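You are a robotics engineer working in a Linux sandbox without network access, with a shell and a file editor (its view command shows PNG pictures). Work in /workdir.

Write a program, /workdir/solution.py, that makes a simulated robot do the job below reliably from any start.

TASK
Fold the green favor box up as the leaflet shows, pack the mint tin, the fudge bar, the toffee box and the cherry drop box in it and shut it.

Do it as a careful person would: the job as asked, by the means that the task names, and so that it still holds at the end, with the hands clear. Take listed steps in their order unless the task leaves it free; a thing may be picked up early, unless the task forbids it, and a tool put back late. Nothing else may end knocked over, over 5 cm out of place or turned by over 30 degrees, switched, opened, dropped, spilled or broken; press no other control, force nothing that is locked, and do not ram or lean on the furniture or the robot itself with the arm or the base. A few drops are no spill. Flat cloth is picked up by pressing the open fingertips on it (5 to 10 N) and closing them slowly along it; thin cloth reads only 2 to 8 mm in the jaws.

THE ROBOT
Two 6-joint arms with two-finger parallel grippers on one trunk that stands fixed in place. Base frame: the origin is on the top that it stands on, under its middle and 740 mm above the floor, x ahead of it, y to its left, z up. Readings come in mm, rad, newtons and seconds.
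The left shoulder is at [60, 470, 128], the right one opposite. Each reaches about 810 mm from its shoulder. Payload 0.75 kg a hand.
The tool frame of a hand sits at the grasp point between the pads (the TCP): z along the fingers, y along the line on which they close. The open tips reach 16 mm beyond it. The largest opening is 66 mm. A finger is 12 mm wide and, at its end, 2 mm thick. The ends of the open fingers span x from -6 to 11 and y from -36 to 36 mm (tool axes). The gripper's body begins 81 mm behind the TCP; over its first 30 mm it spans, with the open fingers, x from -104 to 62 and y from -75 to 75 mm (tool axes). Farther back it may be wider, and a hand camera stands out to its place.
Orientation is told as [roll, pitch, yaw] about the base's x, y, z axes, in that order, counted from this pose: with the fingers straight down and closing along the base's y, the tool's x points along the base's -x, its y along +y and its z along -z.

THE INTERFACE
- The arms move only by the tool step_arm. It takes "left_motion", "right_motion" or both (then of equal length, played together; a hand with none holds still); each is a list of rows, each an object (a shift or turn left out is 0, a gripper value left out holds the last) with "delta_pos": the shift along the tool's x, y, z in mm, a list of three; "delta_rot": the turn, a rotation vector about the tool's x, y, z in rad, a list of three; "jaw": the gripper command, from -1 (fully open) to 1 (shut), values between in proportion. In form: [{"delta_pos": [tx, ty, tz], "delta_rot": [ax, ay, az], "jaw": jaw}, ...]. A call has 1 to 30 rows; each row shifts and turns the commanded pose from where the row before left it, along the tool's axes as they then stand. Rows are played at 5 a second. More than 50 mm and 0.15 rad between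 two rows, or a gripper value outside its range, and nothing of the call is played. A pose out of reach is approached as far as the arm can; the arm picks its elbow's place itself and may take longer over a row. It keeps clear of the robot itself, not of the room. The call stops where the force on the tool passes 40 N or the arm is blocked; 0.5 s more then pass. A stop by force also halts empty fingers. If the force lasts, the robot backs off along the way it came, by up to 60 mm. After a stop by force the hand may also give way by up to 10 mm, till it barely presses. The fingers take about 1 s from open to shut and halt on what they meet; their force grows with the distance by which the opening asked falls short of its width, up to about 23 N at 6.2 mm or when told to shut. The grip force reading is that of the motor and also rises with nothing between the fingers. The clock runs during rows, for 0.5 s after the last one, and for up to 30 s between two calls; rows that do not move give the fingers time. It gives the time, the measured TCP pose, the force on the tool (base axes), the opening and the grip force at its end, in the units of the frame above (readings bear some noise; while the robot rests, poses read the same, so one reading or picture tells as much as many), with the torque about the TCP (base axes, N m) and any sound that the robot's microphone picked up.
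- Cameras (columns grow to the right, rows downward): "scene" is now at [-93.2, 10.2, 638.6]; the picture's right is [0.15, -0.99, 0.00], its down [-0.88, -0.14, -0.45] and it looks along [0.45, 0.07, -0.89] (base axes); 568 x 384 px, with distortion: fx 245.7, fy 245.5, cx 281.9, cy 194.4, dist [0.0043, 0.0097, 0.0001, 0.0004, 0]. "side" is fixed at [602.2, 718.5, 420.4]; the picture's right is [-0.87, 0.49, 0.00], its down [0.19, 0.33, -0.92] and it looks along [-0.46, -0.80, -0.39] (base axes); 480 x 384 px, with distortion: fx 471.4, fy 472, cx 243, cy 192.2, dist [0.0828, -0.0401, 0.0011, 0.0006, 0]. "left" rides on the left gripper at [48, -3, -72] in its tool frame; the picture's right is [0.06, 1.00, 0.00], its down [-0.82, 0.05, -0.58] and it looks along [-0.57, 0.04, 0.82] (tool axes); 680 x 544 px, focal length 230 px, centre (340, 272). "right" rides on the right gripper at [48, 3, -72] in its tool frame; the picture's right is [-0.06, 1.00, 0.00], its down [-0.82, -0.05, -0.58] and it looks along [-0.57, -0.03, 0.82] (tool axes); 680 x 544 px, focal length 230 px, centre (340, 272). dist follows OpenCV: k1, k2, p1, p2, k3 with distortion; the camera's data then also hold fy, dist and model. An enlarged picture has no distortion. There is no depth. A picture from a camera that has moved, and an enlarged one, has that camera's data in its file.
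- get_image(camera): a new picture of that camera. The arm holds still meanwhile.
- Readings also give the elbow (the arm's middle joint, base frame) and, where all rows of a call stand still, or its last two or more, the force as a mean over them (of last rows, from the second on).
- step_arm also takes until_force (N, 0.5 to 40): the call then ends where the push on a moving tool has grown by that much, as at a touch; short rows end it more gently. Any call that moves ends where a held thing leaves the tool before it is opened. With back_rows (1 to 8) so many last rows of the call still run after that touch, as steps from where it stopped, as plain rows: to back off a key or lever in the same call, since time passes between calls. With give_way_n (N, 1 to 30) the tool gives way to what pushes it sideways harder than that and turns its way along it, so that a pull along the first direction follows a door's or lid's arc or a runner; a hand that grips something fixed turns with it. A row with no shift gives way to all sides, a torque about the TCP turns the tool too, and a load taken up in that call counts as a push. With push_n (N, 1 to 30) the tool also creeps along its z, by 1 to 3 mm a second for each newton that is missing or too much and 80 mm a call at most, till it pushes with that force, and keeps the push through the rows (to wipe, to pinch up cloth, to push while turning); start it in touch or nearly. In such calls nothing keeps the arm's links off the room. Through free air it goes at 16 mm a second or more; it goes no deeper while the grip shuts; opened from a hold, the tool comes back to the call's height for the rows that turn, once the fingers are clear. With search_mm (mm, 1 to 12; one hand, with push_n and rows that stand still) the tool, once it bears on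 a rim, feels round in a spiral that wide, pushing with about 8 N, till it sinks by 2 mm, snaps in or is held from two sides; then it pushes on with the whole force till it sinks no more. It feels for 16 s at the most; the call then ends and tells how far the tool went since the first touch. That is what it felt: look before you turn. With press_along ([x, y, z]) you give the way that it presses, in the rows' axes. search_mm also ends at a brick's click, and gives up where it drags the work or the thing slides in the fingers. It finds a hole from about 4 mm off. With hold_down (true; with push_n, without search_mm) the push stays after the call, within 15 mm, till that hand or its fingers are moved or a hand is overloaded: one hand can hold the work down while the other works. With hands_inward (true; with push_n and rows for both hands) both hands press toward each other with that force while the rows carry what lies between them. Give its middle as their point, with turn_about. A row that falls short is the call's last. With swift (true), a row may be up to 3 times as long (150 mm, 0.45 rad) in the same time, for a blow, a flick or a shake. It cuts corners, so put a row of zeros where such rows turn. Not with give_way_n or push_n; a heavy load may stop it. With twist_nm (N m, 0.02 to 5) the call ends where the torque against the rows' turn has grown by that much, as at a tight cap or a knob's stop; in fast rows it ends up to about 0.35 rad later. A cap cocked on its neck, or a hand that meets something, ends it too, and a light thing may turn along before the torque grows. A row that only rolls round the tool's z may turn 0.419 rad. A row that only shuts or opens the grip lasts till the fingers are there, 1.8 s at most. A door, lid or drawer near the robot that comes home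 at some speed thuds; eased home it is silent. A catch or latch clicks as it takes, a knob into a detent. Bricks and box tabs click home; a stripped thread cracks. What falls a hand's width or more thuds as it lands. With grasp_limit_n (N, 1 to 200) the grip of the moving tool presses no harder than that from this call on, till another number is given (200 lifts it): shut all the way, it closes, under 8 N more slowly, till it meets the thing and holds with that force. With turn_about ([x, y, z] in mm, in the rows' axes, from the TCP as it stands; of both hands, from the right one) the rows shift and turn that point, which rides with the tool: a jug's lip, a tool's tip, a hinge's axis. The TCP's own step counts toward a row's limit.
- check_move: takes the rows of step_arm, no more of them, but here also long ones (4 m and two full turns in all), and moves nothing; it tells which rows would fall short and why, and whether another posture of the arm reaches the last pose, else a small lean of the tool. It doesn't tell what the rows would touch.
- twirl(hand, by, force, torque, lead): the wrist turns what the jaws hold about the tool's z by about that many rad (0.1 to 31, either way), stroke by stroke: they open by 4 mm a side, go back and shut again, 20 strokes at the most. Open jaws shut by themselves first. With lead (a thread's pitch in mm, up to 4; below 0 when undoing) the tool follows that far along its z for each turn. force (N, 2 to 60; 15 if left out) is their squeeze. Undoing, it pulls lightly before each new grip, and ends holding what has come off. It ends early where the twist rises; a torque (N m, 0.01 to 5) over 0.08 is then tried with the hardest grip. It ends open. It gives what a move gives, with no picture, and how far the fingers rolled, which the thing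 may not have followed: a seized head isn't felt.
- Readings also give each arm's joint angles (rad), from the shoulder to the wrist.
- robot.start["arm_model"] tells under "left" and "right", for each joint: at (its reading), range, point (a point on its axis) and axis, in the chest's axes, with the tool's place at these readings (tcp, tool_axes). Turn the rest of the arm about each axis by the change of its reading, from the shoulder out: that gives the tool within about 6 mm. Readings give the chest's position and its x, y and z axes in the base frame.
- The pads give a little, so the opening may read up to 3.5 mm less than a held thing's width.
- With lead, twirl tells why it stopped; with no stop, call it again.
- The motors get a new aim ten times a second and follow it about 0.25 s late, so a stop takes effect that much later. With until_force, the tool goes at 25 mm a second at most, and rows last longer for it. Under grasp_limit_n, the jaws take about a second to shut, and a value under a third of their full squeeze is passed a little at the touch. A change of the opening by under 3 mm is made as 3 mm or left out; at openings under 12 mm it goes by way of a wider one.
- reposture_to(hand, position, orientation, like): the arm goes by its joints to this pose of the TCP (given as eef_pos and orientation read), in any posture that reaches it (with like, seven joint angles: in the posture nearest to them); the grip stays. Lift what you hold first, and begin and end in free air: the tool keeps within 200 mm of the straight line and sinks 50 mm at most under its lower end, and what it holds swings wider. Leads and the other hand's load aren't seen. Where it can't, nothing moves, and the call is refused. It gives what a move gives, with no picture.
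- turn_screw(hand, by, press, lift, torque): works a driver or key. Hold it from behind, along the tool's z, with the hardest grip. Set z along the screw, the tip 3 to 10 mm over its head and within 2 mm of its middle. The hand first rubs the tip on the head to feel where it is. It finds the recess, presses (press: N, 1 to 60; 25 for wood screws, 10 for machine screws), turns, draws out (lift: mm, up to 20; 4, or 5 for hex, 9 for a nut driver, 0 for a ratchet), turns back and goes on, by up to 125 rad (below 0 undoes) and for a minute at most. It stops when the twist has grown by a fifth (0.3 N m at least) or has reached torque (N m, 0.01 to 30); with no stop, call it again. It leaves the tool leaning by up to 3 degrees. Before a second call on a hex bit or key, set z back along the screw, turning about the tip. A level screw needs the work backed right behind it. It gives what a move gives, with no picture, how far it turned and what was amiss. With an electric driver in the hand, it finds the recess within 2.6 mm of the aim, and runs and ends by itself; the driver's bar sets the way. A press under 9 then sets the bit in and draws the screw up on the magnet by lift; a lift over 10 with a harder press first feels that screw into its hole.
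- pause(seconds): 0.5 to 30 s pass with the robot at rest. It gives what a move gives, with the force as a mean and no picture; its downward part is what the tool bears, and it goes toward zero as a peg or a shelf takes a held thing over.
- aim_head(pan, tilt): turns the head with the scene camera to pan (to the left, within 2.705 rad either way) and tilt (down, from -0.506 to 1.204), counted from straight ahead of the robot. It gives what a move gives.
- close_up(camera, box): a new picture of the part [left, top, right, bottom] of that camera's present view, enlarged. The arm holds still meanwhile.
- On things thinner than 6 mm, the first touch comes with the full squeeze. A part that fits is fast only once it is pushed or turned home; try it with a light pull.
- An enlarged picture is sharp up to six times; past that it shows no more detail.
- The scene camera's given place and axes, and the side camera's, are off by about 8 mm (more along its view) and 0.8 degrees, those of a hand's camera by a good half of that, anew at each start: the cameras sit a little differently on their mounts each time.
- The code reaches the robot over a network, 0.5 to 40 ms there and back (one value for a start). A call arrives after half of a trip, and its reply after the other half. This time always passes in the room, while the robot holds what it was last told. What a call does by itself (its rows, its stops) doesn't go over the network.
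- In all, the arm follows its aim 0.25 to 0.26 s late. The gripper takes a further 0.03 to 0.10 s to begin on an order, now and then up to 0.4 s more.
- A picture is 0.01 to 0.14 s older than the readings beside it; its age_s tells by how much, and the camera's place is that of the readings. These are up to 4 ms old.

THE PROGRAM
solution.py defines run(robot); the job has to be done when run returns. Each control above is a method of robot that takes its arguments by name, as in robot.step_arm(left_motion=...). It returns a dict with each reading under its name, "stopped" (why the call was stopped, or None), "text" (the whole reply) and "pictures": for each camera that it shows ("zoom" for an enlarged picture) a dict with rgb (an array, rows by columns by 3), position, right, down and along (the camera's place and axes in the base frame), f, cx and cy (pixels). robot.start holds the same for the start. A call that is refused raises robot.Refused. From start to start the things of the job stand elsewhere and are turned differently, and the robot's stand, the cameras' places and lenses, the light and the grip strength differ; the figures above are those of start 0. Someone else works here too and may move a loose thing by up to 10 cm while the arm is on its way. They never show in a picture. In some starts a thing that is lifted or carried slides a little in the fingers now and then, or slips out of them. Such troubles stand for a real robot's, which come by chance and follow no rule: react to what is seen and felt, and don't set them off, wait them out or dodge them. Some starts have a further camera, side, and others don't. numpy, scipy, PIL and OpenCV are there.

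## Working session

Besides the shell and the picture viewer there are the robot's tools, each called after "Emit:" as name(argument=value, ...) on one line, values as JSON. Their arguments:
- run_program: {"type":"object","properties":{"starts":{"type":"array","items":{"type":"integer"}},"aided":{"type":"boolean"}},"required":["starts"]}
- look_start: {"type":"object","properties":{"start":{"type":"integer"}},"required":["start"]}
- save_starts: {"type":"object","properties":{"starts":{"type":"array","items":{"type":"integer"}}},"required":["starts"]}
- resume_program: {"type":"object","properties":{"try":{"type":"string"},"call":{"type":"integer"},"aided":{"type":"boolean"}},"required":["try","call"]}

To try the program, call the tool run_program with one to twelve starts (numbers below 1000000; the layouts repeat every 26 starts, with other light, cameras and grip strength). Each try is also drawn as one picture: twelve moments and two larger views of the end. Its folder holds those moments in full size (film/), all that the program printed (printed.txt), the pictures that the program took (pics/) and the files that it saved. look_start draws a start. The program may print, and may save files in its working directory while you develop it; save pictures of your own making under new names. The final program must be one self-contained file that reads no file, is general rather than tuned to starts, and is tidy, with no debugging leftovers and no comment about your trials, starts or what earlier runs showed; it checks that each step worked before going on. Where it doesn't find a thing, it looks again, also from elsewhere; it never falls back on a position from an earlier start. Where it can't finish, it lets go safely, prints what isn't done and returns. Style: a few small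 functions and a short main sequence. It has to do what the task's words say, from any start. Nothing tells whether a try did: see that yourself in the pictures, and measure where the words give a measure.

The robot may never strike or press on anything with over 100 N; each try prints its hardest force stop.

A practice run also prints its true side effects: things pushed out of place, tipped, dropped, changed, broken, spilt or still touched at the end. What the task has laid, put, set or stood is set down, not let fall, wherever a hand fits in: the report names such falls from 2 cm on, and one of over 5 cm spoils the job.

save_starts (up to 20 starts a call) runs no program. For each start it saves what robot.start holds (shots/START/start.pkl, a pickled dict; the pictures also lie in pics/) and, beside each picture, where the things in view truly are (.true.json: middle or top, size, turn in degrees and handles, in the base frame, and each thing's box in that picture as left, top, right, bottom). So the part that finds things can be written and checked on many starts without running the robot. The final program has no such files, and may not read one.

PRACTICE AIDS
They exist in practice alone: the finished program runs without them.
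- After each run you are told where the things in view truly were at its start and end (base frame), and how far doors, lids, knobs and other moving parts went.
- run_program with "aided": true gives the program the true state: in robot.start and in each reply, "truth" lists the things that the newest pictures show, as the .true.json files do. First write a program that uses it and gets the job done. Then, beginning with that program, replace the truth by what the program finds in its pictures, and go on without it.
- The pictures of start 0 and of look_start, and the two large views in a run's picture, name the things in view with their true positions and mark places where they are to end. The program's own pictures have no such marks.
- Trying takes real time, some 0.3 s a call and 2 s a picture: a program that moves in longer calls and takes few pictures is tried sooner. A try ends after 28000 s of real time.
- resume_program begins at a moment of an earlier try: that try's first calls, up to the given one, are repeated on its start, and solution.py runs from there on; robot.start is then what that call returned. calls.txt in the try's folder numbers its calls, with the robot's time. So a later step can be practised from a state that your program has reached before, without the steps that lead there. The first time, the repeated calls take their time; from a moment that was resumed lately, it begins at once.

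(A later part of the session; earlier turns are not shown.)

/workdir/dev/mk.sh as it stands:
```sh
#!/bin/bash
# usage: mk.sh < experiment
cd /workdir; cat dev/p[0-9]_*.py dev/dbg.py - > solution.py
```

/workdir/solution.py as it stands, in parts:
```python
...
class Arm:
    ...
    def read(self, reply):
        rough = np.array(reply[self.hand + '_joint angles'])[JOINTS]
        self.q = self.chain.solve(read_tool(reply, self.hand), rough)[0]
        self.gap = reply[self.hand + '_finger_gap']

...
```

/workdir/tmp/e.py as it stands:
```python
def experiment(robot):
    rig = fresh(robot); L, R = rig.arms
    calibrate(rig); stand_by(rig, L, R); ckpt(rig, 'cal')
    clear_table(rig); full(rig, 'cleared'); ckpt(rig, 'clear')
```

```bash
cd /workdir; cat dev/p5_fold.py dev/p7_lid.py
```

```text
# ---------------------------------------------------------------- folding

OVERHANG, HOME = 82, (230, 0, -180)


def polar(centre, radius, angle, below=0):
    """A point of a panel that has turned up by an angle about centre, as (outward, up), or one below it."""
    c, s = np.cos(np.radians(angle)), np.sin(np.radians(angle))
    return centre[0] + radius * c + below * s, centre[1] + radius * s - below * c


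def raised(T, height):
    return pose((0, 0, height)) @ T


def backed(T, distance):
    return T @ pose((0, 0, -distance))


def press(rig, spots, force=9, clear=45):
    """Sets fingertips down on the card."""
    rig.move({arm: [raised(T, clear), raised(T, 8)] for arm, T in spots.items()})
    rig.move({arm: [T] for arm, T in spots.items()}, speed=40)
    rig.move({arm: [T] for arm, T in spots.items()}, push={arm: (0, 0, -force) for arm in spots})


def lift_off(rig, *arms, height=60):
    rig.move({arm: [arm.goal, raised(arm.goal, 10)] for arm in arms}, speed=60)
    rig.move({arm: [raised(arm.goal, height)] for arm in arms})


def stand_by(rig, *arms):
    """Takes hands aside, out of the head's sight of the box."""
    rig.swing({arm: grasp((290, 300 * arm.side, 170), -45 * arm.side + 180, 5) for arm in arms})


def look(rig, shift=4, yaw=2, **folds):
    """Finds the box anew from the head."""
    rig.belief.reset('box', [shift, shift, 0.01, 0.01, 0.01, yaw])
    view = rig.scene_view(np.vstack([apply(T, EDGE_POINT[EDGE_PANEL == k]) for k, T in enumerate(rig.belief.panels())]))
    share = view.fit_box((20, 12, 8, 4, 2))
    log('look', round(share, 2), rig.belief['box'], {k: round(v) for k, v in rig.belief.angles().items() if abs(v) > 1})
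    if share < 0.35:
        raise Failed('the box is not as expected')
    return share


def expect(rig, spread, angles):
    for name, angle in angles.items():
        rig.belief.reset(name, spread, angle)


def drag(rig, arms, x, y):
    """Slides the box to a place, squarely, under fingertips that press on it."""
    for _ in range(4):
        now = rig.belief['box']
        if np.hypot(x - now[0], y - now[1]) < 4 and abs(now[5]) < 2:
            return
        box, goal = rig.belief.box(), pose((x, y, 0))
        way = [between(box, goal, share) @ np.linalg.inv(box) for share in (0.25, 0.5, 0.75, 1)]
        rig.move({arm: [pose(apply(T, arm.goal[:3, 3]), arm.goal[:3, :3]) for T in way] for arm in arms},
                 speed=50, push={arm: arm.push for arm in arms})
        rig.belief.x[rig.belief.index['box']] = x, y, 0, 0, 0, 0
        look(rig, 8, 4)
    raise Failed('the box does not slide into place')


def square_up(rig, x, y):
    spots = {arm: arm.at((-10, 70, 3), 90, 30, 90) for arm in rig.arms}
    rig.swing({arm: raised(T, 60) for arm, T in spots.items()}, gap={arm: 0 for arm in rig.arms})
    press(rig, spots, 4)
    drag(rig, rig.arms, x, y)
    lift_off(rig, *rig.arms)


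def raise_front(rig):
    """Folds the front wall up with a finger from under its overhang, and past upright so that it stays."""
    left, right = rig.arms

    def finger(radius, angle):
        x, z = polar((FLOOR_X, CARD / 2), radius, angle)
        return right.at((x, 35, z), 52, 50 - 0.2 * max(0, angle - 90))

    hold = left.at((-35, 0, 3.5), 110, 35)
    rig.swing({left: raised(hold, 50), right: raised(finger(85, 0), 60)}, gap={left: OPEN, right: 0})
    press(rig, {left: hold})
    look(rig)
    rig.move({right: [finger(85, 10), finger(78, -12)]})
    rig.move({right: [finger(50, -17)]}, speed=40)
    rig.move({right: [finger(46, angle) for angle in np.linspace(-10, 165, 15)]}, speed=60)
    state(rig, 'over')
    rig.wait(18)
    rig.move({right: [finger(46, angle) for angle in (150, 130, 110, 90)] + [finger(90, 70)]})
    rig.move({arm: [raised(arm.goal, 10), raised(arm.goal, 100)] for arm in rig.arms})
    stand_by(rig, *rig.arms)
    expect(rig, 5, {'front': 90, 'front ear+': -14, 'front ear-': -14})


def half_turn(start, end):
    """The box's way, as x, y and yaw, by the middle of the table where it has room to turn."""
    way = np.linspace(start, end, 13)[1:]
    way[:, :2] += ((245, 20) - way[:, :2]) * np.minimum(1, 1.3 * np.sin(np.radians(way[:, 2:])) ** 2)
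    return way


def slide(rig, arm, x, yaw):
    """Takes the box by its front wall and slides it along the table to a place straight ahead."""
    spot = apply(panel_poses(rig.belief.angles())['front'], (92, 32, CARD / 2))
    grip = rig.belief.box() @ grasp((*spot[:2], 30), 0, 0, -90)
    rig.swing({arm: backed(grip, 60)}, gap={arm: 40})
    rig.move({arm: [grip]}, speed=80)
    rig.settle(arm, within=1.5)
    rig.grip({arm: 0}); state(rig, 'gripped')
    held = np.linalg.inv(rig.belief.box()) @ grip
    way = half_turn(rig.belief['box'][[0, 1, 5]], (x, 0, yaw))
    rig.move({arm: [pose((a, b, 1)) @ turn(Z, c) @ held for a, b, c in way]}, speed=70)
    rig.grip({arm: 30})
    rig.move({arm: [backed(arm.goal, 70)]})
    rig.belief.x[rig.belief.index['box']] = x, 0, 0, 0, 0, yaw


def raise_back(rig):
    """Folds the back wall up, and past upright, by a wing of the overhanging lid."""
    left, right = rig.arms

    def wing(back, lid, out=0):
        box = rig.belief.box()
        return box @ panel_poses({'back': back, 'lid': lid})['lid'] @ np.linalg.inv(box) \
            @ right.at((-170, 98 + out, CARD / 2), 100, 90, -90)

    hold = left.at((14, -40, 3.5), 0, 14, 180)
    rig.swing({left: raised(hold, 75), right: raised(wing(0, 0, 50), 130)}, gap={left: OPEN, right: OPEN})
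    press(rig, {left: hold})
    rig.move({right: [wing(0, -4, 50), wing(0, -4)]}, speed=80)
    rig.grip({right: 0})
    forward = rig.belief.box()[:3, 0]
    rig.move({right: [wing(back, 0) for back in np.linspace(10, 80, 7)]}, speed=70, push={right: Z}); state(rig, '80')
    rig.move({right: [wing(95, -15), wing(110, -33)]}, speed=40, push={right: 3 * forward - 2 * Z}); state(rig, '110')
    rig.move({right: [wing(123, -48), wing(137, -62)]}, speed=40, push={right: 2.5 * forward - 6 * Z}); full(rig, '137')
    rig.move({right: [wing(150, -68)]}, speed=20, push={right: -15 * Z}); full(rig, 'over')
    rig.wait(18); full(rig, 'waited')
    rig.move({right: [wing(135, -60), wing(104, -48)]}, speed=70)
    rig.grip({right: 50}); full(rig, 'open')
    rig.move({right: [wing(92, -42), wing(92, -42, 60)]}, speed=70); full(rig, 'out')
    lift_off(rig, left, height=100)
    stand_by(rig, left, right)
    expect(rig, 6, {'back': 88, 'lid': -42, 'back ear+': -25, 'back ear-': -25})


def hold_front(rig, arm):
    """Pinches the front wall, holding it upright and the box on the table."""
    x = apply(panel_poses(rig.belief.angles())['front'], (92, 0, CARD / 2))[0]
    over = arm.at((x, 48, 28), 90, 15, 180)
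    box = rig.belief.box()
    hold = box @ turn(Y, 2.5, (FLOOR_X, 0, 0)) @ np.linalg.inv(box) @ arm.at((FLOOR_X, 48, 28), 90, 15, 180)
    rig.swing({arm: backed(over, 60)}, gap={arm: 40})
    rig.move({arm: [over]}, speed=80)
    rig.settle(arm, within=1.5)
    rig.move({arm: [hold]}, speed=10, gap={arm: 0})
    expect(rig, 2, {'front': 88})


def let_go(rig, *arms, gap=40):
    rig.grip({arm: gap for arm in arms})
    rig.move({arm: [backed(arm.goal, 70)] for arm in arms})


def fold_ear(rig, arm, wall):
    """Sweeps an ear inward, far enough that it springs back to square."""
    name = f"{wall} ear{'+' if arm.facing > 0 else '-'}"
    end = 1 if wall == 'front' else -1

    def finger(angle):
        ear = panel_poses({**rig.belief.angles(), name: angle})[name]
        x, y, _ = apply(ear, (end * 76, arm.facing * 129, -7))
        if wall == 'front':
            return arm.at((x, abs(y), 18), 105, 20, 165)
        bearing, lean = (np.interp(angle, (55, 90, 125, 160), v) for v in ((90, 90, 55, 35), (40, 24, 15, 18)))
        return arm.at((x, abs(y), 18), bearing, lean, 290 - bearing)

    start = rig.belief[name][0] - 18
    rig.swing({arm: raised(backed(finger(start), 45), 30)}, gap={arm: 0})
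    rig.move({arm: [backed(finger(start), 45), finger(start)]})
    rig.move({arm: [finger(angle) for angle in np.linspace(start, 158, 10)[1:]]}, speed=70)
    rig.wait(5); full(rig, name)
    rig.move({arm: [finger(angle) for angle in (140, 115, 90, 70)]})
    rig.move({arm: [backed(arm.goal, 30), raised(backed(arm.goal, 30), 40)]}); full(rig, 'rest')
    expect(rig, 10, {name: 88})


def fold_ears(rig):
    for arm, other in (rig.arms[::-1], rig.arms):
        hold_front(rig, other); state(rig, 'held')
        if other is rig.left:
            shift = pose((230 - rig.belief['box'][0], -rig.belief['box'][1], 0))
            rig.move({other: [raised(shift @ other.goal, 1), shift @ other.goal]}, speed=70)
            rig.belief.x[rig.belief.index['box'][:2]] = 230, 0; state(rig, 'slid')
        for wall in ('back', 'front'):
            fold_ear(rig, arm, wall)
        if other is rig.left:
            let_go(rig, other); state(rig, 'let go')


def right_back(rig, arm):
    """Draws the back wall upright again by an ear: the inner walls roll over only between upright walls."""
    def ear(back):
        box = rig.belief.box()
        return box @ turn(Y, back - 90, (-FLOOR_X, 0, CARD / 2)) @ np.linalg.inv(box) \
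            @ arm.at((-27, 90, 24), 90, 0, 90) @ turn(Y, 20)

    rig.swing({arm: backed(ear(84), 65)}, gap={arm: 40})
    rig.move({arm: [ear(84)]}, speed=80)
    rig.grip({arm: 0}); full(rig, 'ear')
    rig.move({arm: [ear(95)]}, speed=30, push={arm: -3 * Z}); full(rig, 'upright')
    let_go(rig, arm); full(rig, 'righted')
    expect(rig, 2, {'back': 88})


def astride(arm, y, z, lean=48, gap=0):
    return arm.at((12, y, z), 90, lean, -90, gap)


def roll_side(rig, arm, other, heel):
    """Raises an outer wall and rolls its inner wall over the ears. The other hand holds the box, and tilts
    it about its far end, the heel, to let a finger under the card."""
    rig.swing({arm: astride(arm, 228, 60)}, gap={arm: 0})
    rig.move({arm: [astride(arm, 222, 7)]}, speed=80)
    rig.settle(arm, within=1.5)
    box, hold = rig.belief.box(), other.goal
    tilted = box @ turn(X, 5 * arm.facing, (0, -heel * arm.facing, 0)) @ np.linalg.inv(box) @ hold
    rig.move({other: [raised(tilted, 4)]}, speed=30); full(rig, 'lifted')
    rig.move({arm: [astride(arm, 188, 8)]}, speed=50)
    rig.move({other: [hold], arm: [astride(arm, 185, 20)]}, speed=30, push={other: -4 * Z})
    rig.move({arm: [astride(arm, 176, 42)]}, speed=60)
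    rig.grip({arm: 48})
    rig.move({arm: [astride(arm, *polar((FLOOR_Y, 1.5), 89, a), 48, -48) for a in (55, 70, 85, 95)]}, speed=70); full(rig, 'up')
    rig.move({arm: [astride(arm, y, z, lean, 48) for y, z, lean in ((103, 48, 48), (98, 38, 45), (97, 36, 28), (97, 33, 10))]},
             speed=60); full(rig, 'down')


def lock_side(rig, arm):
    for gap, y, z in ((44, 96, 18), (40, 96, 7), (30, 96, 7), (22, 96, 7), (16, 95, 7), (11, 95, 7)):
        rig.move({arm: [astride(arm, y, z, 1, gap)]}, speed=40, gap={arm: gap}); rig.wait(0.5); full(rig, f'gap {gap}')
    rig.grip({arm: 0}); full(rig, 'shut')


# ---------------------------------------------------------------- shutting

def on_panel(rig, name, angles, T):
    """A pose told on the flat blank, as it rides on a panel when the box is folded to these angles."""
    box = rig.belief.box()
    return box @ panel_poses({**rig.belief.angles(), **angles})[name] @ np.linalg.inv(box) @ T


def wing_of(arm):
    return 'wing+' if arm.facing > 0 else 'wing-'


def by_flap(rig, arm, flap, lid, fold):
    """The pinch on the tuck or a wing."""
    grip = arm.at((-234, 48, CARD / 2), 116, 90, 90) if flap == 'tuck' else arm.at((-168, 100, CARD / 2), 130, 90, -90)
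    return on_panel(rig, flap, {'lid': lid, flap: fold}, grip)


def over_crease(rig, arm, flap, lid, slant, gap):
    """The pose with one fingertip on the lid and the other beyond a flap's crease."""
    if flap == 'tuck':
        grip = arm.at((-183.4, 0, 0), 180, 90 + slant, -90, gap) @ turn(Y, -20)
    else:
        grip = arm.at((-183, 54, 0), 90, 90 + slant, 90, gap) @ turn(Y, -10)
    return on_panel(rig, 'lid', {'lid': lid}, grip)


def span(fold):
    """The slant and the gap with which fingers over a crease hold its flap at an angle."""
    chord = polar((28, CARD / 2), 30, fold, CARD / 2)
    return np.degrees(np.arctan2(*chord)), np.hypot(*chord)


def take_flap(rig, arm, flap, lid):
    grip = by_flap(rig, arm, flap, lid, 0)
    rig.swing({arm: backed(grip, 85)}, gap={arm: 50})
    rig.move({arm: [grip]}, speed=80)
    rig.settle(arm, within=1.5)
    rig.grip({arm: 0}); full(rig, 'took')


def crease(rig, arm, flap, lid):
    """Bends a flap just past square. It springs half way back, and so will bear on its wall in the box."""
    rig.move({arm: [by_flap(rig, arm, flap, lid, fold) for fold in np.linspace(14, 112, 8)]}, speed=60); full(rig, flap)
    rig.move({arm: [by_flap(rig, arm, flap, lid, fold) for fold in (95, 78, 60)]}, speed=60)
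    expect(rig, 3, {flap: 55})


def reach_over(rig, arm, flap, lid):
    slant, gap = span(55)
    T = over_crease(rig, arm, flap, lid - 3, slant, gap + 8)
    rig.swing({arm: backed(T, 70)}, gap={arm: gap + 8})
    rig.move({arm: [T]}, speed=80)
    rig.settle(arm, within=1.2); full(rig, 'over')


def hold_in(rig, flaps, lid, *folds):
    for slant, gap in map(span, folds):
        rig.move({arm: [over_crease(rig, arm, flap, lid, slant, gap)] for arm, flap in flaps.items()},
                 speed=25, gap={arm: gap - 1.5 for arm in flaps}, push={arm: -Z for arm in flaps}); full(rig, f'in {gap:.0f}')


def fold_flaps(rig):
    left, right = rig.arms
    lid = rig.belief['lid'][0]
    take_flap(rig, right, wing_of(right), lid)
    take_flap(rig, left, 'tuck', lid)
    crease(rig, left, 'tuck', lid)
    let_go(rig, left, gap=24); full(rig, 'let go')
    take_flap(rig, left, wing_of(left), lid)
    for arm in rig.arms:
        crease(rig, arm, wing_of(arm), lid)
    rig.move({arm: [by_flap(rig, arm, wing_of(arm), angle, 60) for angle in np.linspace(lid, 20, 6)[1:]] for arm in rig.arms},
             speed=60, push={arm: -2 * Z for arm in rig.arms}); full(rig, 'forward')
    expect(rig, 3, {'lid': 18})


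def shut(rig):
    left, right = rig.arms
    wings = {arm: wing_of(arm) for arm in rig.arms}
    for arm in (right, left):
        let_go(rig, arm, gap=24); full(rig, 'let go')
        stand_by(rig, arm)
        reach_over(rig, arm, wings[arm], 18)
        hold_in(rig, {arm: wings[arm]}, 18, 68)
    snap(rig, 'V', at=(0, 0, 90), size=380)
    hold_in(rig, wings, 18, 85, 100)
    rig.move({arm: [over_crease(rig, arm, flap, lid, *span(100)) for lid in (27, 36, 45, 55)] for arm, flap in wings.items()},
             speed=40, push={arm: -3 * Z for arm in wings}); snap(rig, 'wings', at=(0, 0, 90), size=380); ckpt(rig, 'wings')


def shut2(rig):
    left, right = rig.arms
    forward = rig.belief.box()[:3, 0]
    expect(rig, 3, {'lid': 52, 'wing+': 90, 'wing-': 90})
    hold_in(rig, {left: wing_of(left)}, 53, 80)
    rig.move({left: [backed(left.goal, 70)]}); full(rig, 'let go')
    reach_over(rig, left, 'tuck', 52)
    hold_in(rig, {left: 'tuck'}, 52, 55)
    hold_in(rig, {right: wing_of(right)}, 53, 80)
    rig.move({right: [backed(right.goal, 70)]}); full(rig, 'let go')
    stop = right.at((-62, 5, 42), 155, 24, -155)
    behind = pose(-12 * forward) @ stop
    rig.swing({right: backed(behind, 60)}, gap={right: 50})
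    rig.move({right: [behind]}, speed=80)
    rig.move({right: [stop]}, speed=25); snap(rig, 'stop', at=(0, 0, 60), size=330); ckpt(rig, 'stop')
    for fold in (72, 88, 100, 110):
        slant, gap = span(fold)
        rig.move({left: [over_crease(rig, left, 'tuck', 52, slant, gap)]}, speed=25, gap={left: gap - 1.5},
                 push={left: -0.7 * forward - 2 * Z}); full(rig, f'in {fold}')
    snap(rig, 'tuck', at=(0, 0, 60), size=330)
    rig.move({left: [over_crease(rig, left, 'tuck', lid, slant, gap) for lid in (63, 71)]}, speed=40, push={left: -0.7 * forward - 3 * Z})
    snap(rig, 'in', at=(0, 0, 60), size=330); ckpt(rig, 'in')
    rig.move({left: [over_crease(rig, left, 'tuck', *step, gap) for step in ((72, 55), (74, 78), (82, 98), (91, 102))],
              right: [stop, stop, behind, behind]}, speed=40, push={left: -4 * Z}); full(rig, 'shut')
    rig.wait(3); full(rig, 'waited')
    lift_off(rig, left, right); snap(rig, 'off', at=(0, 0, 60), size=330)
    rig.wait(30); full(rig, '30'); rig.wait(30); full(rig, '60')
```

```bash
cd /workdir; cat dev/p6_pack.py dev/dbg.py
```

```text
# ---------------------------------------------------------------- packing

GRIP_HEIGHT = 6.0
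# Where each sweet is let down in the box, in the order of packing. The first two are then pushed to the back wall.
SLOT = {'fudge bar': (-8, 39.5), 'cherry drop box': (-7, -41.5), 'mint tin': (8, 37), 'toffee box': (8, -39)}


def over(place, height):
    """The upright grasp across a sweet that lies at x, y with its length along a bearing."""
    return grasp((*place[:2], height), place[2], 0)


def table_views(rig):
    """Views of the table on either side of the box: from the head, then from the hands."""
    for arm in rig.arms:
        yield rig.scene_view([(x, arm.side * y, 0) for x in (-40, rig.edge) for y in (40, 580)])
    for bearing in (135, 30, 240):
        rig.swing({arm: grasp((230, 290 * arm.side, 150), bearing * arm.side, 5) for arm in rig.arms})
        yield from map(rig.hand_view, rig.arms)


def survey(rig, names):
    """Finds sweets on the table."""
    best = {name: (0, None) for name in names}
    for view in table_views(rig):
        for name in names:
            found = find_sweet(view, name, allowed=lambda place: -50 < place[0] < rig.edge and abs(place[1]) < 650)
            best[name] = max(best[name], found, key=lambda found: found[0])
        if min(score for score, _ in best.values()) > 0.75:
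            break
    for name, (score, place) in best.items():
        versus(rig, 'survey', name, score, place)
        if score < 0.5:
            raise Failed(f'the {name} is not in sight')
        rig.sweets[name] = place


def card_at(way):
    return np.vstack([apply(pose((x, y, 0)) @ turn(Z, yaw), EDGE_POINT[::3]) for x, y, yaw in way])


def swept(rig):
    """Points of the table that the card and the folding hands will pass over."""
    square, turned = (rig.edge - OVERHANG, 0, 0), (rig.edge - OVERHANG - 4, 0, -180)
    way = [*np.linspace(rig.belief['box'][[0, 1, 5]], square, 6), *half_turn(square, turned), *np.linspace(turned, HOME, 4)]
    hands = [(HOME[0] + x, side * y, 0) for x in (-37, 13) for side in (1, -1) for y in range(200, 360, 25)]
    return np.vstack([card_at(way), hands])


def room(name, place, points):
    """The distance between a sweet's outline and the nearest of the points."""
    local = apply(np.linalg.inv(over(place, 0)), points)[:, :2]
    return np.linalg.norm(np.maximum(np.abs(local) - np.array(SWEETS[name][:2]) / 2, 0), axis=1).min()


def free_spot(rig, arm, name, bearing, points):
    """The nearest place in easy reach where a sweet has room."""
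    rings = [(*(place[:2] + polar((0, 0), 45, angle)), 0) for other, place in rig.sweets.items() if other != name
             for angle in range(0, 360, 30)]
    points = np.vstack([points, *rings])
    spots = [np.array([x, arm.side * y, bearing]) for x in range(15, int(rig.edge) - 44, 10) for y in range(160, 560, 10)
             if np.hypot(*((x, arm.side * y) - arm.chain.points[0][:2])) > 198]
    return min(spots, key=lambda spot: np.hypot(*(spot - rig.sweets[name])[:2]) - 100 * min(room(name, spot, points), 25))


def draw_out(rig, arm, name):
    """Slides a sweet away from the arm's base under the fingertips: there the hand cannot stand across it."""
    place = rig.sweets[name]
    away = unit(place[:2] - arm.chain.points[0][:2])
    for lean in (5, 15, 25, 35, 45):
        touch = grasp((*(place[:2] + 3 * away), SWEET_HEIGHT - 1 + lean / 11), np.degrees(np.arctan2(*away[::-1])), lean, 180)
        if rig.clear(arm, [raised(pose((*(-5 * away), 0)) @ touch, z) for z in (70, 50, 30, 15, -4)]):
            break
    else:
        raise Failed(f'the {name} lies out of reach')
    card = np.vstack([apply(T, EDGE_POINT[EDGE_PANEL == k]) for k, T in enumerate(rig.belief.panels())])
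    spot = free_spot(rig, arm, name, place[2], card)
    rig.swing({arm: raised(touch, 60)}, gap={arm: 18})
    rig.move({arm: [raised(touch, 35)]})
    score, seen = find_sweet(rig.hand_view(arm), name); versus(rig, 'draw', name, score, seen)
    if score < 0.6 or np.hypot(*(seen - place)[:2]) < 12:
        touch = pose((*(seen - place)[:2], 0)) @ touch if score > 0.7 else touch
        press(rig, {arm: touch}, 4, clear=20); state(rig, f'pressed {lean}')
        rig.move({arm: [pose((*(spot - place)[:2], 0)) @ touch]}, speed=50, push={arm: arm.push}); state(rig, 'drawn')
    lift_off(rig, arm)
    stand_by(rig, arm)


def grasp_for(rig, arm, place, then):
    """The grasp on a sweet that turns the wrist least on the way to its next place, if the arm can make one."""
    options = []
    for half in (0, 180):
        try:
            start, end = (arm.posture_for(over(p, GRIP_HEIGHT)) for p in (place + (0, 0, half), then))
            options.append((abs(start[5] - end[5]), half))
        except Failed:
            pass
    for _, half in sorted(options):
        nearer = np.r_[place[:2] + 8 * unit(arm.chain.points[0][:2] - place[:2]), place[2] + half]
        if rig.clear(arm, [over(nearer, z) for z in (80, 60, 40, 25, 12, 2)]):
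            return place + (0, 0, half)


def holds(arm, name):
    return -5 < arm.gap - SWEETS[name][1] < 2


def take(rig, arm, name, then):
    """Grips a sweet and lifts it a little. Tells whether that worked."""
    place = grasp_for(rig, arm, rig.sweets[name], then)
    if place is None:
        draw_out(rig, arm, name)
        return False
    rig.swing({arm: over(place, 80)}, gap={arm: OPEN})
    rig.move({arm: [over(place, 45)]})
    score, seen = find_sweet(rig.hand_view(arm), name); versus(rig, 'hover', name, score, seen)
    if score > 0.6:
        seen[2] = place[2] + (seen[2] - place[2] + 90) % 180 - 90
    if score > 0.6 and np.abs(seen - place).max() < 12:
        rig.move({arm: [over(seen, 25)]}, speed=60)
        rig.settle(arm, within=1.2)
        rig.move({arm: [over(seen, GRIP_HEIGHT)]}, speed=50)
        rig.settle(arm, within=1.5)
        rig.grip({arm: 0}); state(rig, 'gripped')
        if holds(arm, name):
            rig.move({arm: [over(seen, GRIP_HEIGHT + 26)]}, speed=60)
            return holds(arm, name)
    return False


def set_down(rig, arm, name, spot, level):
    """Lets a held sweet down at a spot, allowing for how it sits in the fingers."""
    tip = arm.tip()
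    score, seen = find_sweet(rig.hand_view(arm), name, tip[2, 3] - GRIP_HEIGHT); versus(rig, 'in hand', name, score, seen)
    along = np.clip((seen[:2] - tip[:2, 3]) @ tip[:2, 0], -15, 15) if score > 0.7 else 0
    down = over(spot, level + GRIP_HEIGHT) @ pose((-along, 0, 0)); log('along', along)
    rig.move({arm: [raised(down, 20)]}, speed=80)
    rig.settle(arm)
    rig.move({arm: [down]}, speed=40); state(rig, 'down')
    held = holds(arm, name)
    rig.grip({arm: SWEETS[name][1] + 4})
    rig.move({arm: [raised(down, 25)]}, speed=80)
    return held


def park(rig, arm, name):
    spot = free_spot(rig, arm, name, -90 * arm.side, swept(rig)); log('spot', name, spot)
    if take(rig, arm, name, spot):
        rig.swing({arm: over(spot, GRIP_HEIGHT + 26)})
        if holds(arm, name):
            set_down(rig, arm, name, spot, 0)


def clear_table(rig):
    """Moves the sweets that lie where the box will be folded."""
    for _ in range(12):
        survey(rig, SWEETS)
        points = swept(rig)
        in_the_way = [name for name, place in rig.sweets.items() if room(name, place, points) < 12]
        if not in_the_way:
            return
        arm = rig.nearer(rig.sweets[in_the_way[0]])
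        park(rig, arm, in_the_way[0])
        withdraw(rig, arm)
    raise Failed('there is no room to fold the box')


def withdraw(rig, arm):
    rig.move({arm: [raised(arm.goal, max(1, 90 - arm.goal[2, 3]))]})
    stand_by(rig, arm)


def shove(rig, arm, name):
    """Pushes a sweet in the box against the back wall with the shut fingers."""
    (x, y), width = SLOT[name], SWEETS[name][1]
    ahead, home = (rig.belief.box() @ over((a, y, 90 * arm.facing), 9) for a in (x + width / 2 + 14, width - 50))
    rig.move({arm: [raised(arm.goal, 1), raised(ahead, 25)]}, gap={arm: 0}, speed=40)
    rig.move({arm: [ahead, home]}, speed=50); state(rig, 'shoved')
    rig.move({arm: [raised(between(home, ahead, 0.2), 10)]})


def pack(rig, name):
    x, y = SLOT[name]
    for _ in range(6):
        survey(rig, [name])
        arm, box = rig.nearer(rig.sweets[name]), rig.belief.box()
        door, spot = (np.r_[apply(box, (x, b, 0))[:2], rig.belief['box'][5] + 90 * arm.facing] for b in (170 * arm.facing, y))
        if take(rig, arm, name, spot):
            rig.swing({arm: over(door, GRIP_HEIGHT + 26)})
            if holds(arm, name):
                rig.move({arm: [over(door, 72), over(spot, 72)]})
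                if holds(arm, name) and set_down(rig, arm, name, spot, CARD + (4 if x > 0 else 0)):
                    if x < 0:
                        shove(rig, arm, name)
                    withdraw(rig, arm); state(rig, 'packed')
                    del rig.sweets[name]
                    return
        withdraw(rig, arm)
    raise Failed(f'the {name} is not packed')


# ---- development only
import pickle, sys, time, os
np.set_printoptions(precision=1, suppress=True, linewidth=220)
LOG = open('log.txt', 'w') if __name__ != '__main__' else sys.stdout
def log(*a):
    print(*a, file=LOG); LOG.flush()
def overlay(view, name=None):
    im = view.picture.rgb[..., ::-1].copy()
    which, locate, normal = view.outline()
    for u, v in locate(): im[int(v + .5), int(u + .5)] = (0, 0, 255)
    if name: cv2.imwrite(name, im)
    return im
def true_box(truth):
    M={'left front ear':(79.1,-113.4),'right front ear':(79.1,113.4),'left outer wall':(0,-120.1),'right outer wall':(0,120.1),'left wall top':(0,-149.8),'right wall top':(0,149.8),'left inner wall':(0,-179.1),'right inner wall':(0,179.1),'left back ear':(-79.1,-113.4),'right back ear':(-79.1,113.4),'':(0,0)}
    A=[];B=[]
    for t in truth:
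        n=t['name'][len('green favor box '):]
        if t['name'].startswith('green') and n in M: A.append(complex(*M[n]));B.append(complex(*t['centre'][:2]))
    A=np.array(A);B=np.array(B); r=((B-B.mean())*np.conj(A-A.mean())).sum(); r/=abs(r); o=B.mean()-r*A.mean()
    return np.array([o.real,o.imag,np.degrees(np.angle(r))])
TN = {'front wall':'front','back wall':'back','lid':'lid'}
for w_, m_ in (('left','-'),('right','+')):
    TN.update({w_+' front ear':'front ear'+m_, w_+' back ear':'back ear'+m_, w_+' outer wall':'outer'+m_, w_+' wall top':'top'+m_, w_+' inner wall':'inner'+m_, w_+' lid wing':'wing'+m_})
def truth_line(reply):
    out = []
    for t in reply.get('truth') or []:
        n = t['name'][len('green favor box '):]
        if t['name'] == 'green favor box': out.insert(0, f"box{t['centre']}y{t['yaw']-90:.0f}t{t['tilt']}")
        elif 'now' in t and abs(t['now']) > 0.5: out.append(f"{TN.get(n, n)}={t['now']:.0f}")
    return ' '.join(out)
class Counted:
    def __init__(self, robot, n=0):
        self.r, self.n, self.start, self.last = robot, n, robot.start, robot.start
        self.Refused = robot.Refused
    def __getattr__(self, k):
        def f(**a):
            self.n += 1; self.last = getattr(self.r, k)(**a)
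            if 'sound' in self.last['text'] or 'click' in self.last['text']: log('  SOUND', [l for l in self.last['text'].split('\n') if 'sound' in l or 'click' in l])
            if k == 'step_arm' and 'short' in self.last['text']: log('  SHORT', [l[:200] for l in self.last['text'].split('\n') if 'short' in l])
            return self.last
        return f
def ckpt(rig, name):
    robot = rig.robot; rig.robot = None
    d = dict(n=robot.n, rig={k: v for k, v in rig.__dict__.items() if k not in ('belief', 'arms', 'left', 'right', 'scene')}, scene=rig.scene.__dict__,
             x=rig.belief.x, P=rig.belief.P, start=rig.first, arms=[{k: v for k, v in a.__dict__.items() if k not in ('belief', 'chain')} for a in rig.arms])
    pickle.dump(d, open(f'ck_{name}.pkl', 'wb')); rig.robot = robot; log('CKPT', name, 'call', robot.n, 't', rig.reply['time_s'])
def fresh(robot):
    rig = Rig(Counted(robot)); rig.first = robot.start; return rig
def restore(robot, path):
    d = pickle.load(open(path, 'rb'))
    class F: start = d['start']
    rig = Rig(F); rig.__dict__.update(d['rig']); rig.robot = Counted(robot, d['n']); rig.belief.x, rig.belief.P = d['x'], d['P']; rig.scene.__dict__ = d['scene']
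    for a, s in zip(rig.arms, d['arms']): s.pop('goal', 0); a.__dict__.update(s)
    return rig
SNAPS = []
LAST = {}
def state(rig, tag=''):
    B = np.linalg.inv(rig.belief.box()); I = lambda v: ','.join(str(int(round(x))) for x in v)
    arms = [f"{a.hand[0].upper()} {I((B @ a.tip())[:3, 3])} e{I(B[:3,:3] @ (a.tip() - a.goal)[:3, 3])} F{I(rig.reply[a.hand + '_force'])} g{a.gap:.0f}" for a in rig.arms if a.tip()[2, 3] < 160]
    now = truth_now(rig.robot.last); new = {k: v for k, v in now.items() if np.abs(np.subtract(LAST.get(k, 0), v)).max() > 1.4}; LAST.update(new)
    log(f'{tag:8s}', *arms, '|', *[f'{k}={I(np.atleast_1d(v))}' for k, v in new.items()])
def truth_now(reply):
    out = {}
    for t in reply.get('truth') or []:
        n = t['name'][len('green favor box '):]
        if t['name'] == 'green favor box': out['box'] = (*t['centre'], t['yaw'] - 90, t['tilt'])
        elif 'now' in t: out[TN.get(n, n)] = t['now']
        elif not t['name'].startswith('green') and 'yaw' in t: out[t['name'][:5]] = (*t['centre'], t['yaw'])
    return out
def snap(rig, tag='', at=(0, 0, 30), size=330, cams=('side', 'scene')):
    P = apply(rig.belief.box(), at); ims = []
    for cam in cams:
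        if cam in HANDS:
            im = rig.robot.get_image(camera=cam)['pictures'][cam]['rgb']
        else:
            pic = rig.first['pictures'][cam]; H, W = pic['rgb'].shape[:2]; d = P - pic['position']; z = d @ pic['along']
            c = np.array([pic['cx'] + pic['f'] * (d @ pic['right']) / z, pic['cy'] + pic['f'] * (d @ pic['down']) / z]); w = min(W, size * pic['f'] / z); h = w * H / W
            x = float(np.clip(c[0] - w / 2, 0, W - w)); y = float(np.clip(c[1] - h / 2, 0, H - h))
            im = rig.robot.close_up(camera=cam, box=[x, y, x + w, y + h])['pictures']['zoom']['rgb']
        im = cv2.resize((255 * (im[..., ::-1] / 255.) ** .75).astype(np.uint8), (400, 300), interpolation=cv2.INTER_AREA)
        cv2.putText(im, tag, (4, 16), 0, .55, (0, 0, 255), 2); SNAPS.append(im)
    n = 4 if len(SNAPS) > 3 else len(SNAPS); L = SNAPS + [0 * SNAPS[0]] * (-len(SNAPS) % n)
    cv2.imwrite('snaps.png', np.vstack([np.hstack(L[i:i + n]) for i in range(0, len(L), n)]))
    state(rig, tag)
def run(robot):
    import traceback
    try: experiment(robot)
    except Exception: log(traceback.format_exc()[-900:])
TRACE = []
_play = Rig.play
def play(self, rows, gap=None, **o):
    _play(self, rows, gap, **o)
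    for arm in rows:
        TRACE.append(dict(hand=arm.hand, q=arm.q.copy(), aim=arm.aim.copy(), sent=arm.chain.solve(arm.command, arm.aim)[0], heading=arm.heading.copy(), push=arm.push.copy(), t=self.reply['time_s'], F=self.reply[arm.hand + '_force'], tip=arm.tip(), n=len(rows[arm])))
    pickle.dump(TRACE, open('trace.pkl', 'wb'))
Rig.play = play
def full(rig, tag):
    t = rig.robot.get_image(camera='side')['truth'] if 'side' in rig.first['pictures'] else []
    rig.robot.get_image(camera='scene'); rig.robot.last = {'truth': t + rig.robot.last['truth']}; state(rig, tag)
import itertools
from scipy.spatial import ConvexHull
def cube(x,y,z): return np.array(list(itertools.product(x,y,z)),float)
def hand_parts(gap):
    P = {}
    for s,n in ((1,'f+'),(-1,'f-')):
        g = gap/2
        P[n] = np.vstack([cube((-5.5,5.5),(g,g+2.5),(0,)), cube((-22,17.5),(g,g+24.5),(-50,))])*(1,s,1)
        P[n+'u'] = np.vstack([cube((-22,17.5),(g+2,g+24.5),(-50,)), cube((-27,24),(g+3,g+27),(-68,)), cube((-24,18),(g,g+27),(-95,))])*(1,s,1)
    P['rail'] = cube((-24,20),(-75,75),(-95,-119)); P['motor'] = cube((-30,30),(-38,38),(-119,-216))
    P['d405'] = np.vstack([cube((-107,-60),(-23,23),(-100,-145)), cube((-20,),(-23,23),(-115,-150))]); P['cam'] = cube((26,60),(-19,19),(-76,-110))
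    return {n: (ConvexHull(p).equations, np.vstack([p, (p[:, None] + p[None]).reshape(-1, 3) / 2])) for n, p in P.items()}
PPTS = []
for k_ in range(len(NAMES)):
    r_, c_ = np.nonzero(PANEL_MAP[::6, ::6] == k_); PPTS.append(np.vstack([np.c_[c_*6-280, r_*6-240, 0*r_+1.5], EDGE_POINT[EDGE_PANEL == k_]]))
def clearance(rig, ways, gaps, lim=15):
    pts = [apply(T, p) for T, p in zip(rig.belief.panels(), PPTS)]; own = np.concatenate([[k]*len(p) for k, p in enumerate(pts)]); pts = np.vstack(pts); worst = {}
    M = {a: hand_parts(max(a.gap, gaps.get(a, 0))) for a in rig.arms}
    n = len(next(iter(ways.values())))
    for i in range(n):
        Ts = {a: a.tip(ways[a][i] if a in ways else a.aim) for a in rig.arms}
        for a in ways:
            b = rig.arms[a is rig.left]; I = np.linalg.inv(Ts[a]); loc = apply(I, pts); oth = apply(I @ Ts[b], np.vstack([v for _, v in M[b].values()]))
            for name, (eq, v) in M[a].items():
                d = (loc @ eq[:, :3].T + eq[:, 3]).max(1); w = apply(Ts[a], v)
                for what, dd in ((NAMES[own[d.argmin()]], d.min() - 1.5), ('table', w[:, 2].min() - 12), ('hand', (oth @ eq[:, :3].T + eq[:, 3]).max(1).min() - 10),
                                 ('pole', (np.hypot(w[:, 0] - 30 + 0.2 * w[:, 2], w[:, 1]) - np.where(w[:, 2] < 25, 45, 20)).min() - 10)):
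                    key = (a.hand[0], what)
                    if dd < worst.get(key, (lim,))[0]: worst[key] = (round(dd), name, f'{i}/{n}')
    if worst: log('  CLOSE', worst)
_swing = Rig.swing
def swing(self, goals, gap=None):
    def spy(self_, plans, g=None, **o):
        Rig.play = play
        clearance(self, {a: [q for q, _ in p] for a, p in plans.items()}, gap or {}); play(self_, plans, g, **o)
    Rig.play = spy
    try: _swing(self, goals, gap)
    finally: Rig.play = play
Rig.swing = swing

def versus(rig, tag, name, score, place):
    t = [t for t in rig.robot.last.get('truth') or [] if t['name'] == name]
    e = '' if not t or place is None else np.r_[place[:2] - t[0]['centre'][:2], (place[2] - t[0]['yaw'] + 90) % 180 - 90]
    log(' ', tag, name[:5], round(score, 2), place, 'err', e)
```

```bash
cd /workdir; dev/mk.sh < tmp/e.py; python3 -c "import ast;ast.parse(open('solution.py').read())"
```

```text
(no output)
```

Emit:
run_program(starts=[4,0,8], aided=true)

```text
start 4: the program ran to its end; ended at 88 s after 83 calls; force stops 0; side effects: none; picture: runs/050_start4/film.png
truly, at the start (base frame, mm): green favor box middle [177.0, -7.0, 2.0], turned 73.0 degrees; mint tin middle [242.0, -267.0, 9.0], turned 24.0 degrees; green favor box inside top [173.0, -6.0, 3.0], turned 73.0 degrees; fudge bar middle [23.0, -182.0, 9.0], turned -178.0 degrees; toffee box middle [217.0, 301.0, 9.0], turned 11.0 degrees; cherry drop box middle [103.0, 346.0, 9.0], turned 11.0 degrees; green favor box left front ear middle [220.0, -138.0, 2.0], turned to -0.0 degrees (shut 90.0, open 0.0); green favor box front wall middle [254.0, -30.0, 2.0], turned to 0.0 degrees (shut 90.0, open 0.0); green favor box left outer wall middle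 [142.0, -122.0, 2.0], turned to -0.0 degrees (shut 90.0, open 0.0); green favor box left wall top middle [134.0, -150.0, 2.0], turned to 0.0 degrees (shut 90.0, open 0.0); green favor box right front ear middle [285.0, 79.0, 2.0], turned to -0.0 degrees (shut 90.0, open 0.0); green favor box right inner wall middle [228.0, 165.0, 2.0], turned to 0.0 degrees (shut 90.0, open 0.0); green favor box left inner wall middle [126.0, -178.0, 2.0], turned to 0.0 degrees (shut 90.0, open 0.0); green favor box right wall top middle [220.0, 137.0, 2.0], turned to 0.0 degrees (shut 90.0, open 0.0); green favor box right outer wall middle [211.0, 108.0, 2.0], turned to -0.0 degrees (shut 90.0, open 0.0); green favor box left back ear middle [68.0, -93.0, 2.0], turned to 0.0 degrees (shut 90.0, open 0.0)
truly, at the end (base frame, mm): green favor box middle [177.0, -7.0, 2.0], turned 73.0 degrees; mint tin middle [298.0, -273.0, 9.0], turned -89.0 degrees; green favor box inside top [173.0, -6.0, 3.0], turned 73.0 degrees; fudge bar middle [23.0, -182.0, 9.0], turned -178.0 degrees; toffee box middle [301.0, 340.0, 9.0], turned 90.0 degrees; cherry drop box middle [103.0, 346.0, 9.0], turned 11.0 degrees; green favor box right inner wall middle [228.0, 165.0, 2.0], turned to 0.0 degrees (shut 90.0, open 0.0); green favor box right wall top middle [220.0, 137.0, 2.0], turned to 0.0 degrees (shut 90.0, open 0.0); green favor box left front ear middle [220.0, -138.0, 2.0], turned to -0.0 degrees (shut 90.0, open 0.0); green favor box right outer wall middle [211.0, 108.0, 2.0], turned to -0.0 degrees (shut 90.0, open 0.0); green favor box left inner wall middle [126.0, -178.0, 2.0], turned to 0.0 degrees (shut 90.0, open 0.0); green favor box right front ear middle [285.0, 79.0, 2.0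], turned to -0.0 degrees (shut 90.0, open 0.0); green favor box left wall top middle [134.0, -150.0, 2.0], turned to 0.0 degrees (shut 90.0, open 0.0); green favor box right back ear middle [133.0, 125.0, 2.0], turned to 0.0 degrees (shut 90.0, open 0.0); green favor box left outer wall middle [142.0, -122.0, 2.0], turned to -0.0 degrees (shut 90.0, open 0.0); green favor box front wall middle [254.0, -30.0, 2.0], turned to 0.0 degrees (shut 90.0, open 0.0)
truly, parts that move: green favor box left front ear turns from 90 (shut) to 0 (open) degrees: -0 at the start, -0 to -0 on the way, -0 at the end; green favor box front wall turns from 90 (shut) to 0 (open) degrees: 0 at the start, 0 to 0 on the way, 0 at the end; green favor box left outer wall turns from 90 (shut) to 0 (open) degrees: -0 at the start, -0 to -0 on the way, -0 at the end; green favor box left wall top turns from 90 (shut) to 0 (open) degrees: 0 at the start, 0 to 0 on the way, 0 at the end; green favor box right front ear turns from 90 (shut) to 0 (open) degrees: -0 at the start, -0 to -0 on the way, -0 at the end; green favor box right inner wall turns from 90 (shut) to 0 (open) degrees: 0 at the start, 0 to 0 on the way, 0 at the end; green favor box left inner wall turns from 90 (shut) to 0 (open) degrees: 0 at the start, 0 to 0 on the way, 0 at the end; green favor box right wall top turns from 90 (shut) to 0 (open) degrees: 0 at the start, 0 to 0 on the way, 0 at the end

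start 0: the program ran to its end; ended at 160 s after 147 calls; force stops 0; side effects: none; picture: runs/050_start0/film.png
truly, at the start (base frame, mm): green favor box middle [226.0, 27.0, 2.0], turned 99.0 degrees; mint tin middle [181.0, -317.0, 9.0], turned -153.0 degrees; green favor box inside top [222.0, 26.0, 3.0], turned 99.0 degrees; fudge bar middle [175.0, -209.0, 9.0], turned -44.0 degrees; toffee box middle [221.0, 351.0, 9.0], turned 131.0 degrees; cherry drop box middle [89.0, 242.0, 9.0], turned -93.0 degrees; green favor box left front ear middle [322.0, -72.0, 2.0], turned to -0.0 degrees (shut 90.0, open 0.0); green favor box left outer wall middle [245.0, -92.0, 2.0], turned to -0.0 degrees (shut 90.0, open 0.0); green favor box left wall top middle [250.0, -121.0, 2.0], turned to 0.0 degrees (shut 90.0, open 0.0); green favor box left inner wall middle [254.0, -150.0, 2.0], turned to 0.0 degrees (shut 90.0, open 0.0); green favor box front wall middle [305.0, 40.0, 2.0], turned to 0.0 degrees (shut 90.0, open 0.0); green favor box right front ear middle [286.0, 152.0, 2.0], turned to -0.0 degrees (shut 90.0, open 0.0); green favor box left back ear middle [166.0, -98.0, 2.0], turned to 0.0 degrees (shut 90.0, open 0.0); green favor box right inner wall middle [197.0, 204.0, 2.0], turned to 0.0 degrees (shut 90.0, open 0.0); green favor box right wall top middle [202.0, 175.0, 2.0], turned to 0.0 degrees (shut 90.0, open 0.0); green favor box back wall middle [146.0, 14.0, 2.0], turned to -0.0 degrees (shut 90.0, open 0.0)
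truly, at the end (base frame, mm): green favor box middle [226.0, 27.0, 2.0], turned 99.0 degrees; mint tin middle [291.0, -321.0, 9.0], turned 90.0 degrees; green favor box inside top [222.0, 26.0, 3.0], turned 99.0 degrees; fudge bar middle [123.0, -221.0, 9.0], turned -90.0 degrees; toffee box middle [257.0, 409.0, 9.0], turned 89.0 degrees; cherry drop box middle [44.0, 275.0, 9.0], turned 89.0 degrees; green favor box left inner wall middle [254.0, -150.0, 2.0], turned to 0.0 degrees (shut 90.0, open 0.0); green favor box right inner wall middle [197.0, 204.0, 2.0], turned to 0.0 degrees (shut 90.0, open 0.0); green favor box right front ear middle [286.0, 152.0, 2.0], turned to -0.0 degrees (shut 90.0, open 0.0); green favor box left wall top middle [250.0, -121.0, 2.0], turned to 0.0 degrees (shut 90.0, open 0.0); green favor box right wall top middle [202.0, 175.0, 2.0], turned to 0.0 degrees (shut 90.0, open 0.0); green favor box right outer wall middle [207.0, 145.0, 2.0], turned to -0.0 degrees (shut 90.0, open 0.0); green favor box left outer wall middle [245.0, -92.0, 2.0], turned to -0.0 degrees (shut 90.0, open 0.0); green favor box left back ear middle [166.0, -98.0, 2.0], turned to 0.0 degrees (shut 90.0, open 0.0); green favor box left front ear middle [322.0, -72.0, 2.0], turned to -0.0 degrees (shut 90.0, open 0.0); green favor box left lid wing middle [84.0, -99.0, 2.0], turned to 0.0 degrees (shut 90.0, open 0.0)
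truly, parts that move: green favor box left front ear turns from 90 (shut) to 0 (open) degrees: -0 at the start, -0 to -0 on the way, -0 at the end; green favor box left outer wall turns from 90 (shut) to 0 (open) degrees: -0 at the start, -0 to -0 on the way, -0 at the end; green favor box left wall top turns from 90 (shut) to 0 (open) degrees: 0 at the start, 0 to 0 on the way, 0 at the end; green favor box left inner wall turns from 90 (shut) to 0 (open) degrees: 0 at the start, 0 to 0 on the way, 0 at the end; green favor box front wall turns from 90 (shut) to 0 (open) degrees: 0 at the start, 0 to 0 on the way, 0 at the end; green favor box right front ear turns from 90 (shut) to 0 (open) degrees: -0 at the start, -0 to -0 on the way, -0 at the end; green favor box left back ear turns from 90 (shut) to 0 (open) degrees: 0 at the start, 0 to 0 on the way, 0 at the end; green favor box right inner wall turns from 90 (shut) to 0 (open) degrees: 0 at the start, 0 to 0 on the way, 0 at the end

start 8: the program ran to its end; ended at 76 s after 81 calls; force stops 0; side effects: none; picture: runs/050_start8/film.png
truly, at the start (base frame, mm): green favor box middle [201.0, 6.0, 2.0], turned 121.0 degrees; mint tin middle [87.0, -304.0, 9.0], turned 114.0 degrees; green favor box inside top [197.0, 4.0, 3.0], turned 121.0 degrees; fudge bar middle [207.0, -342.0, 9.0], turned -148.0 degrees; toffee box middle [214.0, 378.0, 9.0], turned -158.0 degrees; cherry drop box middle [81.0, 330.0, 9.0], turned -154.0 degrees; green favor box left inner wall middle [292.0, -148.0, 2.0], turned to 0.0 degrees (shut 90.0, open 0.0); green favor box left wall top middle [277.0, -123.0, 2.0], turned to 0.0 degrees (shut 90.0, open 0.0); green favor box left outer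 wall middle [262.0, -98.0, 2.0], turned to -0.0 degrees (shut 90.0, open 0.0); green favor box left front ear middle [326.0, -52.0, 2.0], turned to -0.0 degrees (shut 90.0, open 0.0); green favor box left back ear middle [190.0, -132.0, 2.0], turned to 0.0 degrees (shut 90.0, open 0.0); green favor box front wall middle [270.0, 47.0, 2.0], turned to 0.0 degrees (shut 90.0, open 0.0); green favor box right front ear middle [211.0, 144.0, 2.0], turned to -0.0 degrees (shut 90.0, open 0.0); green favor box left lid wing middle [114.0, -163.0, 2.0], turned to 0.0 degrees (shut 90.0, open 0.0); green favor box back wall middle [131.0, -35.0, 2.0], turned to -0.0 degrees (shut 90.0, open 0.0); green favor box right outer wall middle [139.0, 109.0, 2.0], turned to -0.0 degrees (shut 90.0, open 0.0)
truly, at the end (base frame, mm): green favor box middle [201.0, 6.0, 2.0], turned 121.0 degrees; mint tin middle [87.0, -304.0, 9.0], turned 114.0 degrees; green favor box inside top [197.0, 4.0, 3.0], turned 121.0 degrees; fudge bar middle [230.0, -395.0, 9.0], turned -156.0 degrees; toffee box middle [254.0, 391.0, 9.0], turned -90.0 degrees; cherry drop box middle [81.0, 330.0, 9.0], turned -154.0 degrees; green favor box left inner wall middle [292.0, -148.0, 2.0], turned to 0.0 degrees (shut 90.0, open 0.0); green favor box right front ear middle [211.0, 144.0, 2.0], turned to -0.0 degrees (shut 90.0, open 0.0); green favor box left wall top middle [277.0, -123.0, 2.0], turned to 0.0 degrees (shut 90.0, open 0.0); green favor box left back ear middle [190.0, -132.0, 2.0], turned to 0.0 degrees (shut 90.0, open 0.0); green favor box left outer wall middle [262.0, -98.0, 2.0], turned to -0.0 degrees (shut 90.0, open 0.0); green favor box right inner wall middle [109.0, 160.0,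 2.0], turned to 0.0 degrees (shut 90.0, open 0.0); green favor box left lid wing middle [114.0, -163.0, 2.0], turned to 0.0 degrees (shut 90.0, open 0.0); green favor box right wall top middle [124.0, 135.0, 2.0], turned to 0.0 degrees (shut 90.0, open 0.0); green favor box right outer wall middle [139.0, 109.0, 2.0], turned to -0.0 degrees (shut 90.0, open 0.0); green favor box front wall middle [270.0, 47.0, 2.0], turned to 0.0 degrees (shut 90.0, open 0.0)
truly, parts that move: green favor box left inner wall turns from 90 (shut) to 0 (open) degrees: 0 at the start, 0 to 0 on the way, 0 at the end; green favor box left wall top turns from 90 (shut) to 0 (open) degrees: 0 at the start, 0 to 0 on the way, 0 at the end; green favor box left outer wall turns from 90 (shut) to 0 (open) degrees: -0 at the start, -0 to -0 on the way, -0 at the end; green favor box left front ear turns from 90 (shut) to 0 (open) degrees: -0 at the start, -0 to -0 on the way, -0 at the end; green favor box left back ear turns from 90 (shut) to 0 (open) degrees: 0 at the start, 0 to 0 on the way, 0 at the end; green favor box front wall turns from 90 (shut) to 0 (open) degrees: 0 at the start, 0 to 0 on the way, 0 at the end; green favor box right front ear turns from 90 (shut) to 0 (open) degrees: -0 at the start, -0 to -0 on the way, -0 at the end; green favor box left lid wing turns from 90 (shut) to 0 (open) degrees: 0 at the start, 0 to 0 on the way, 0 at the end
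```

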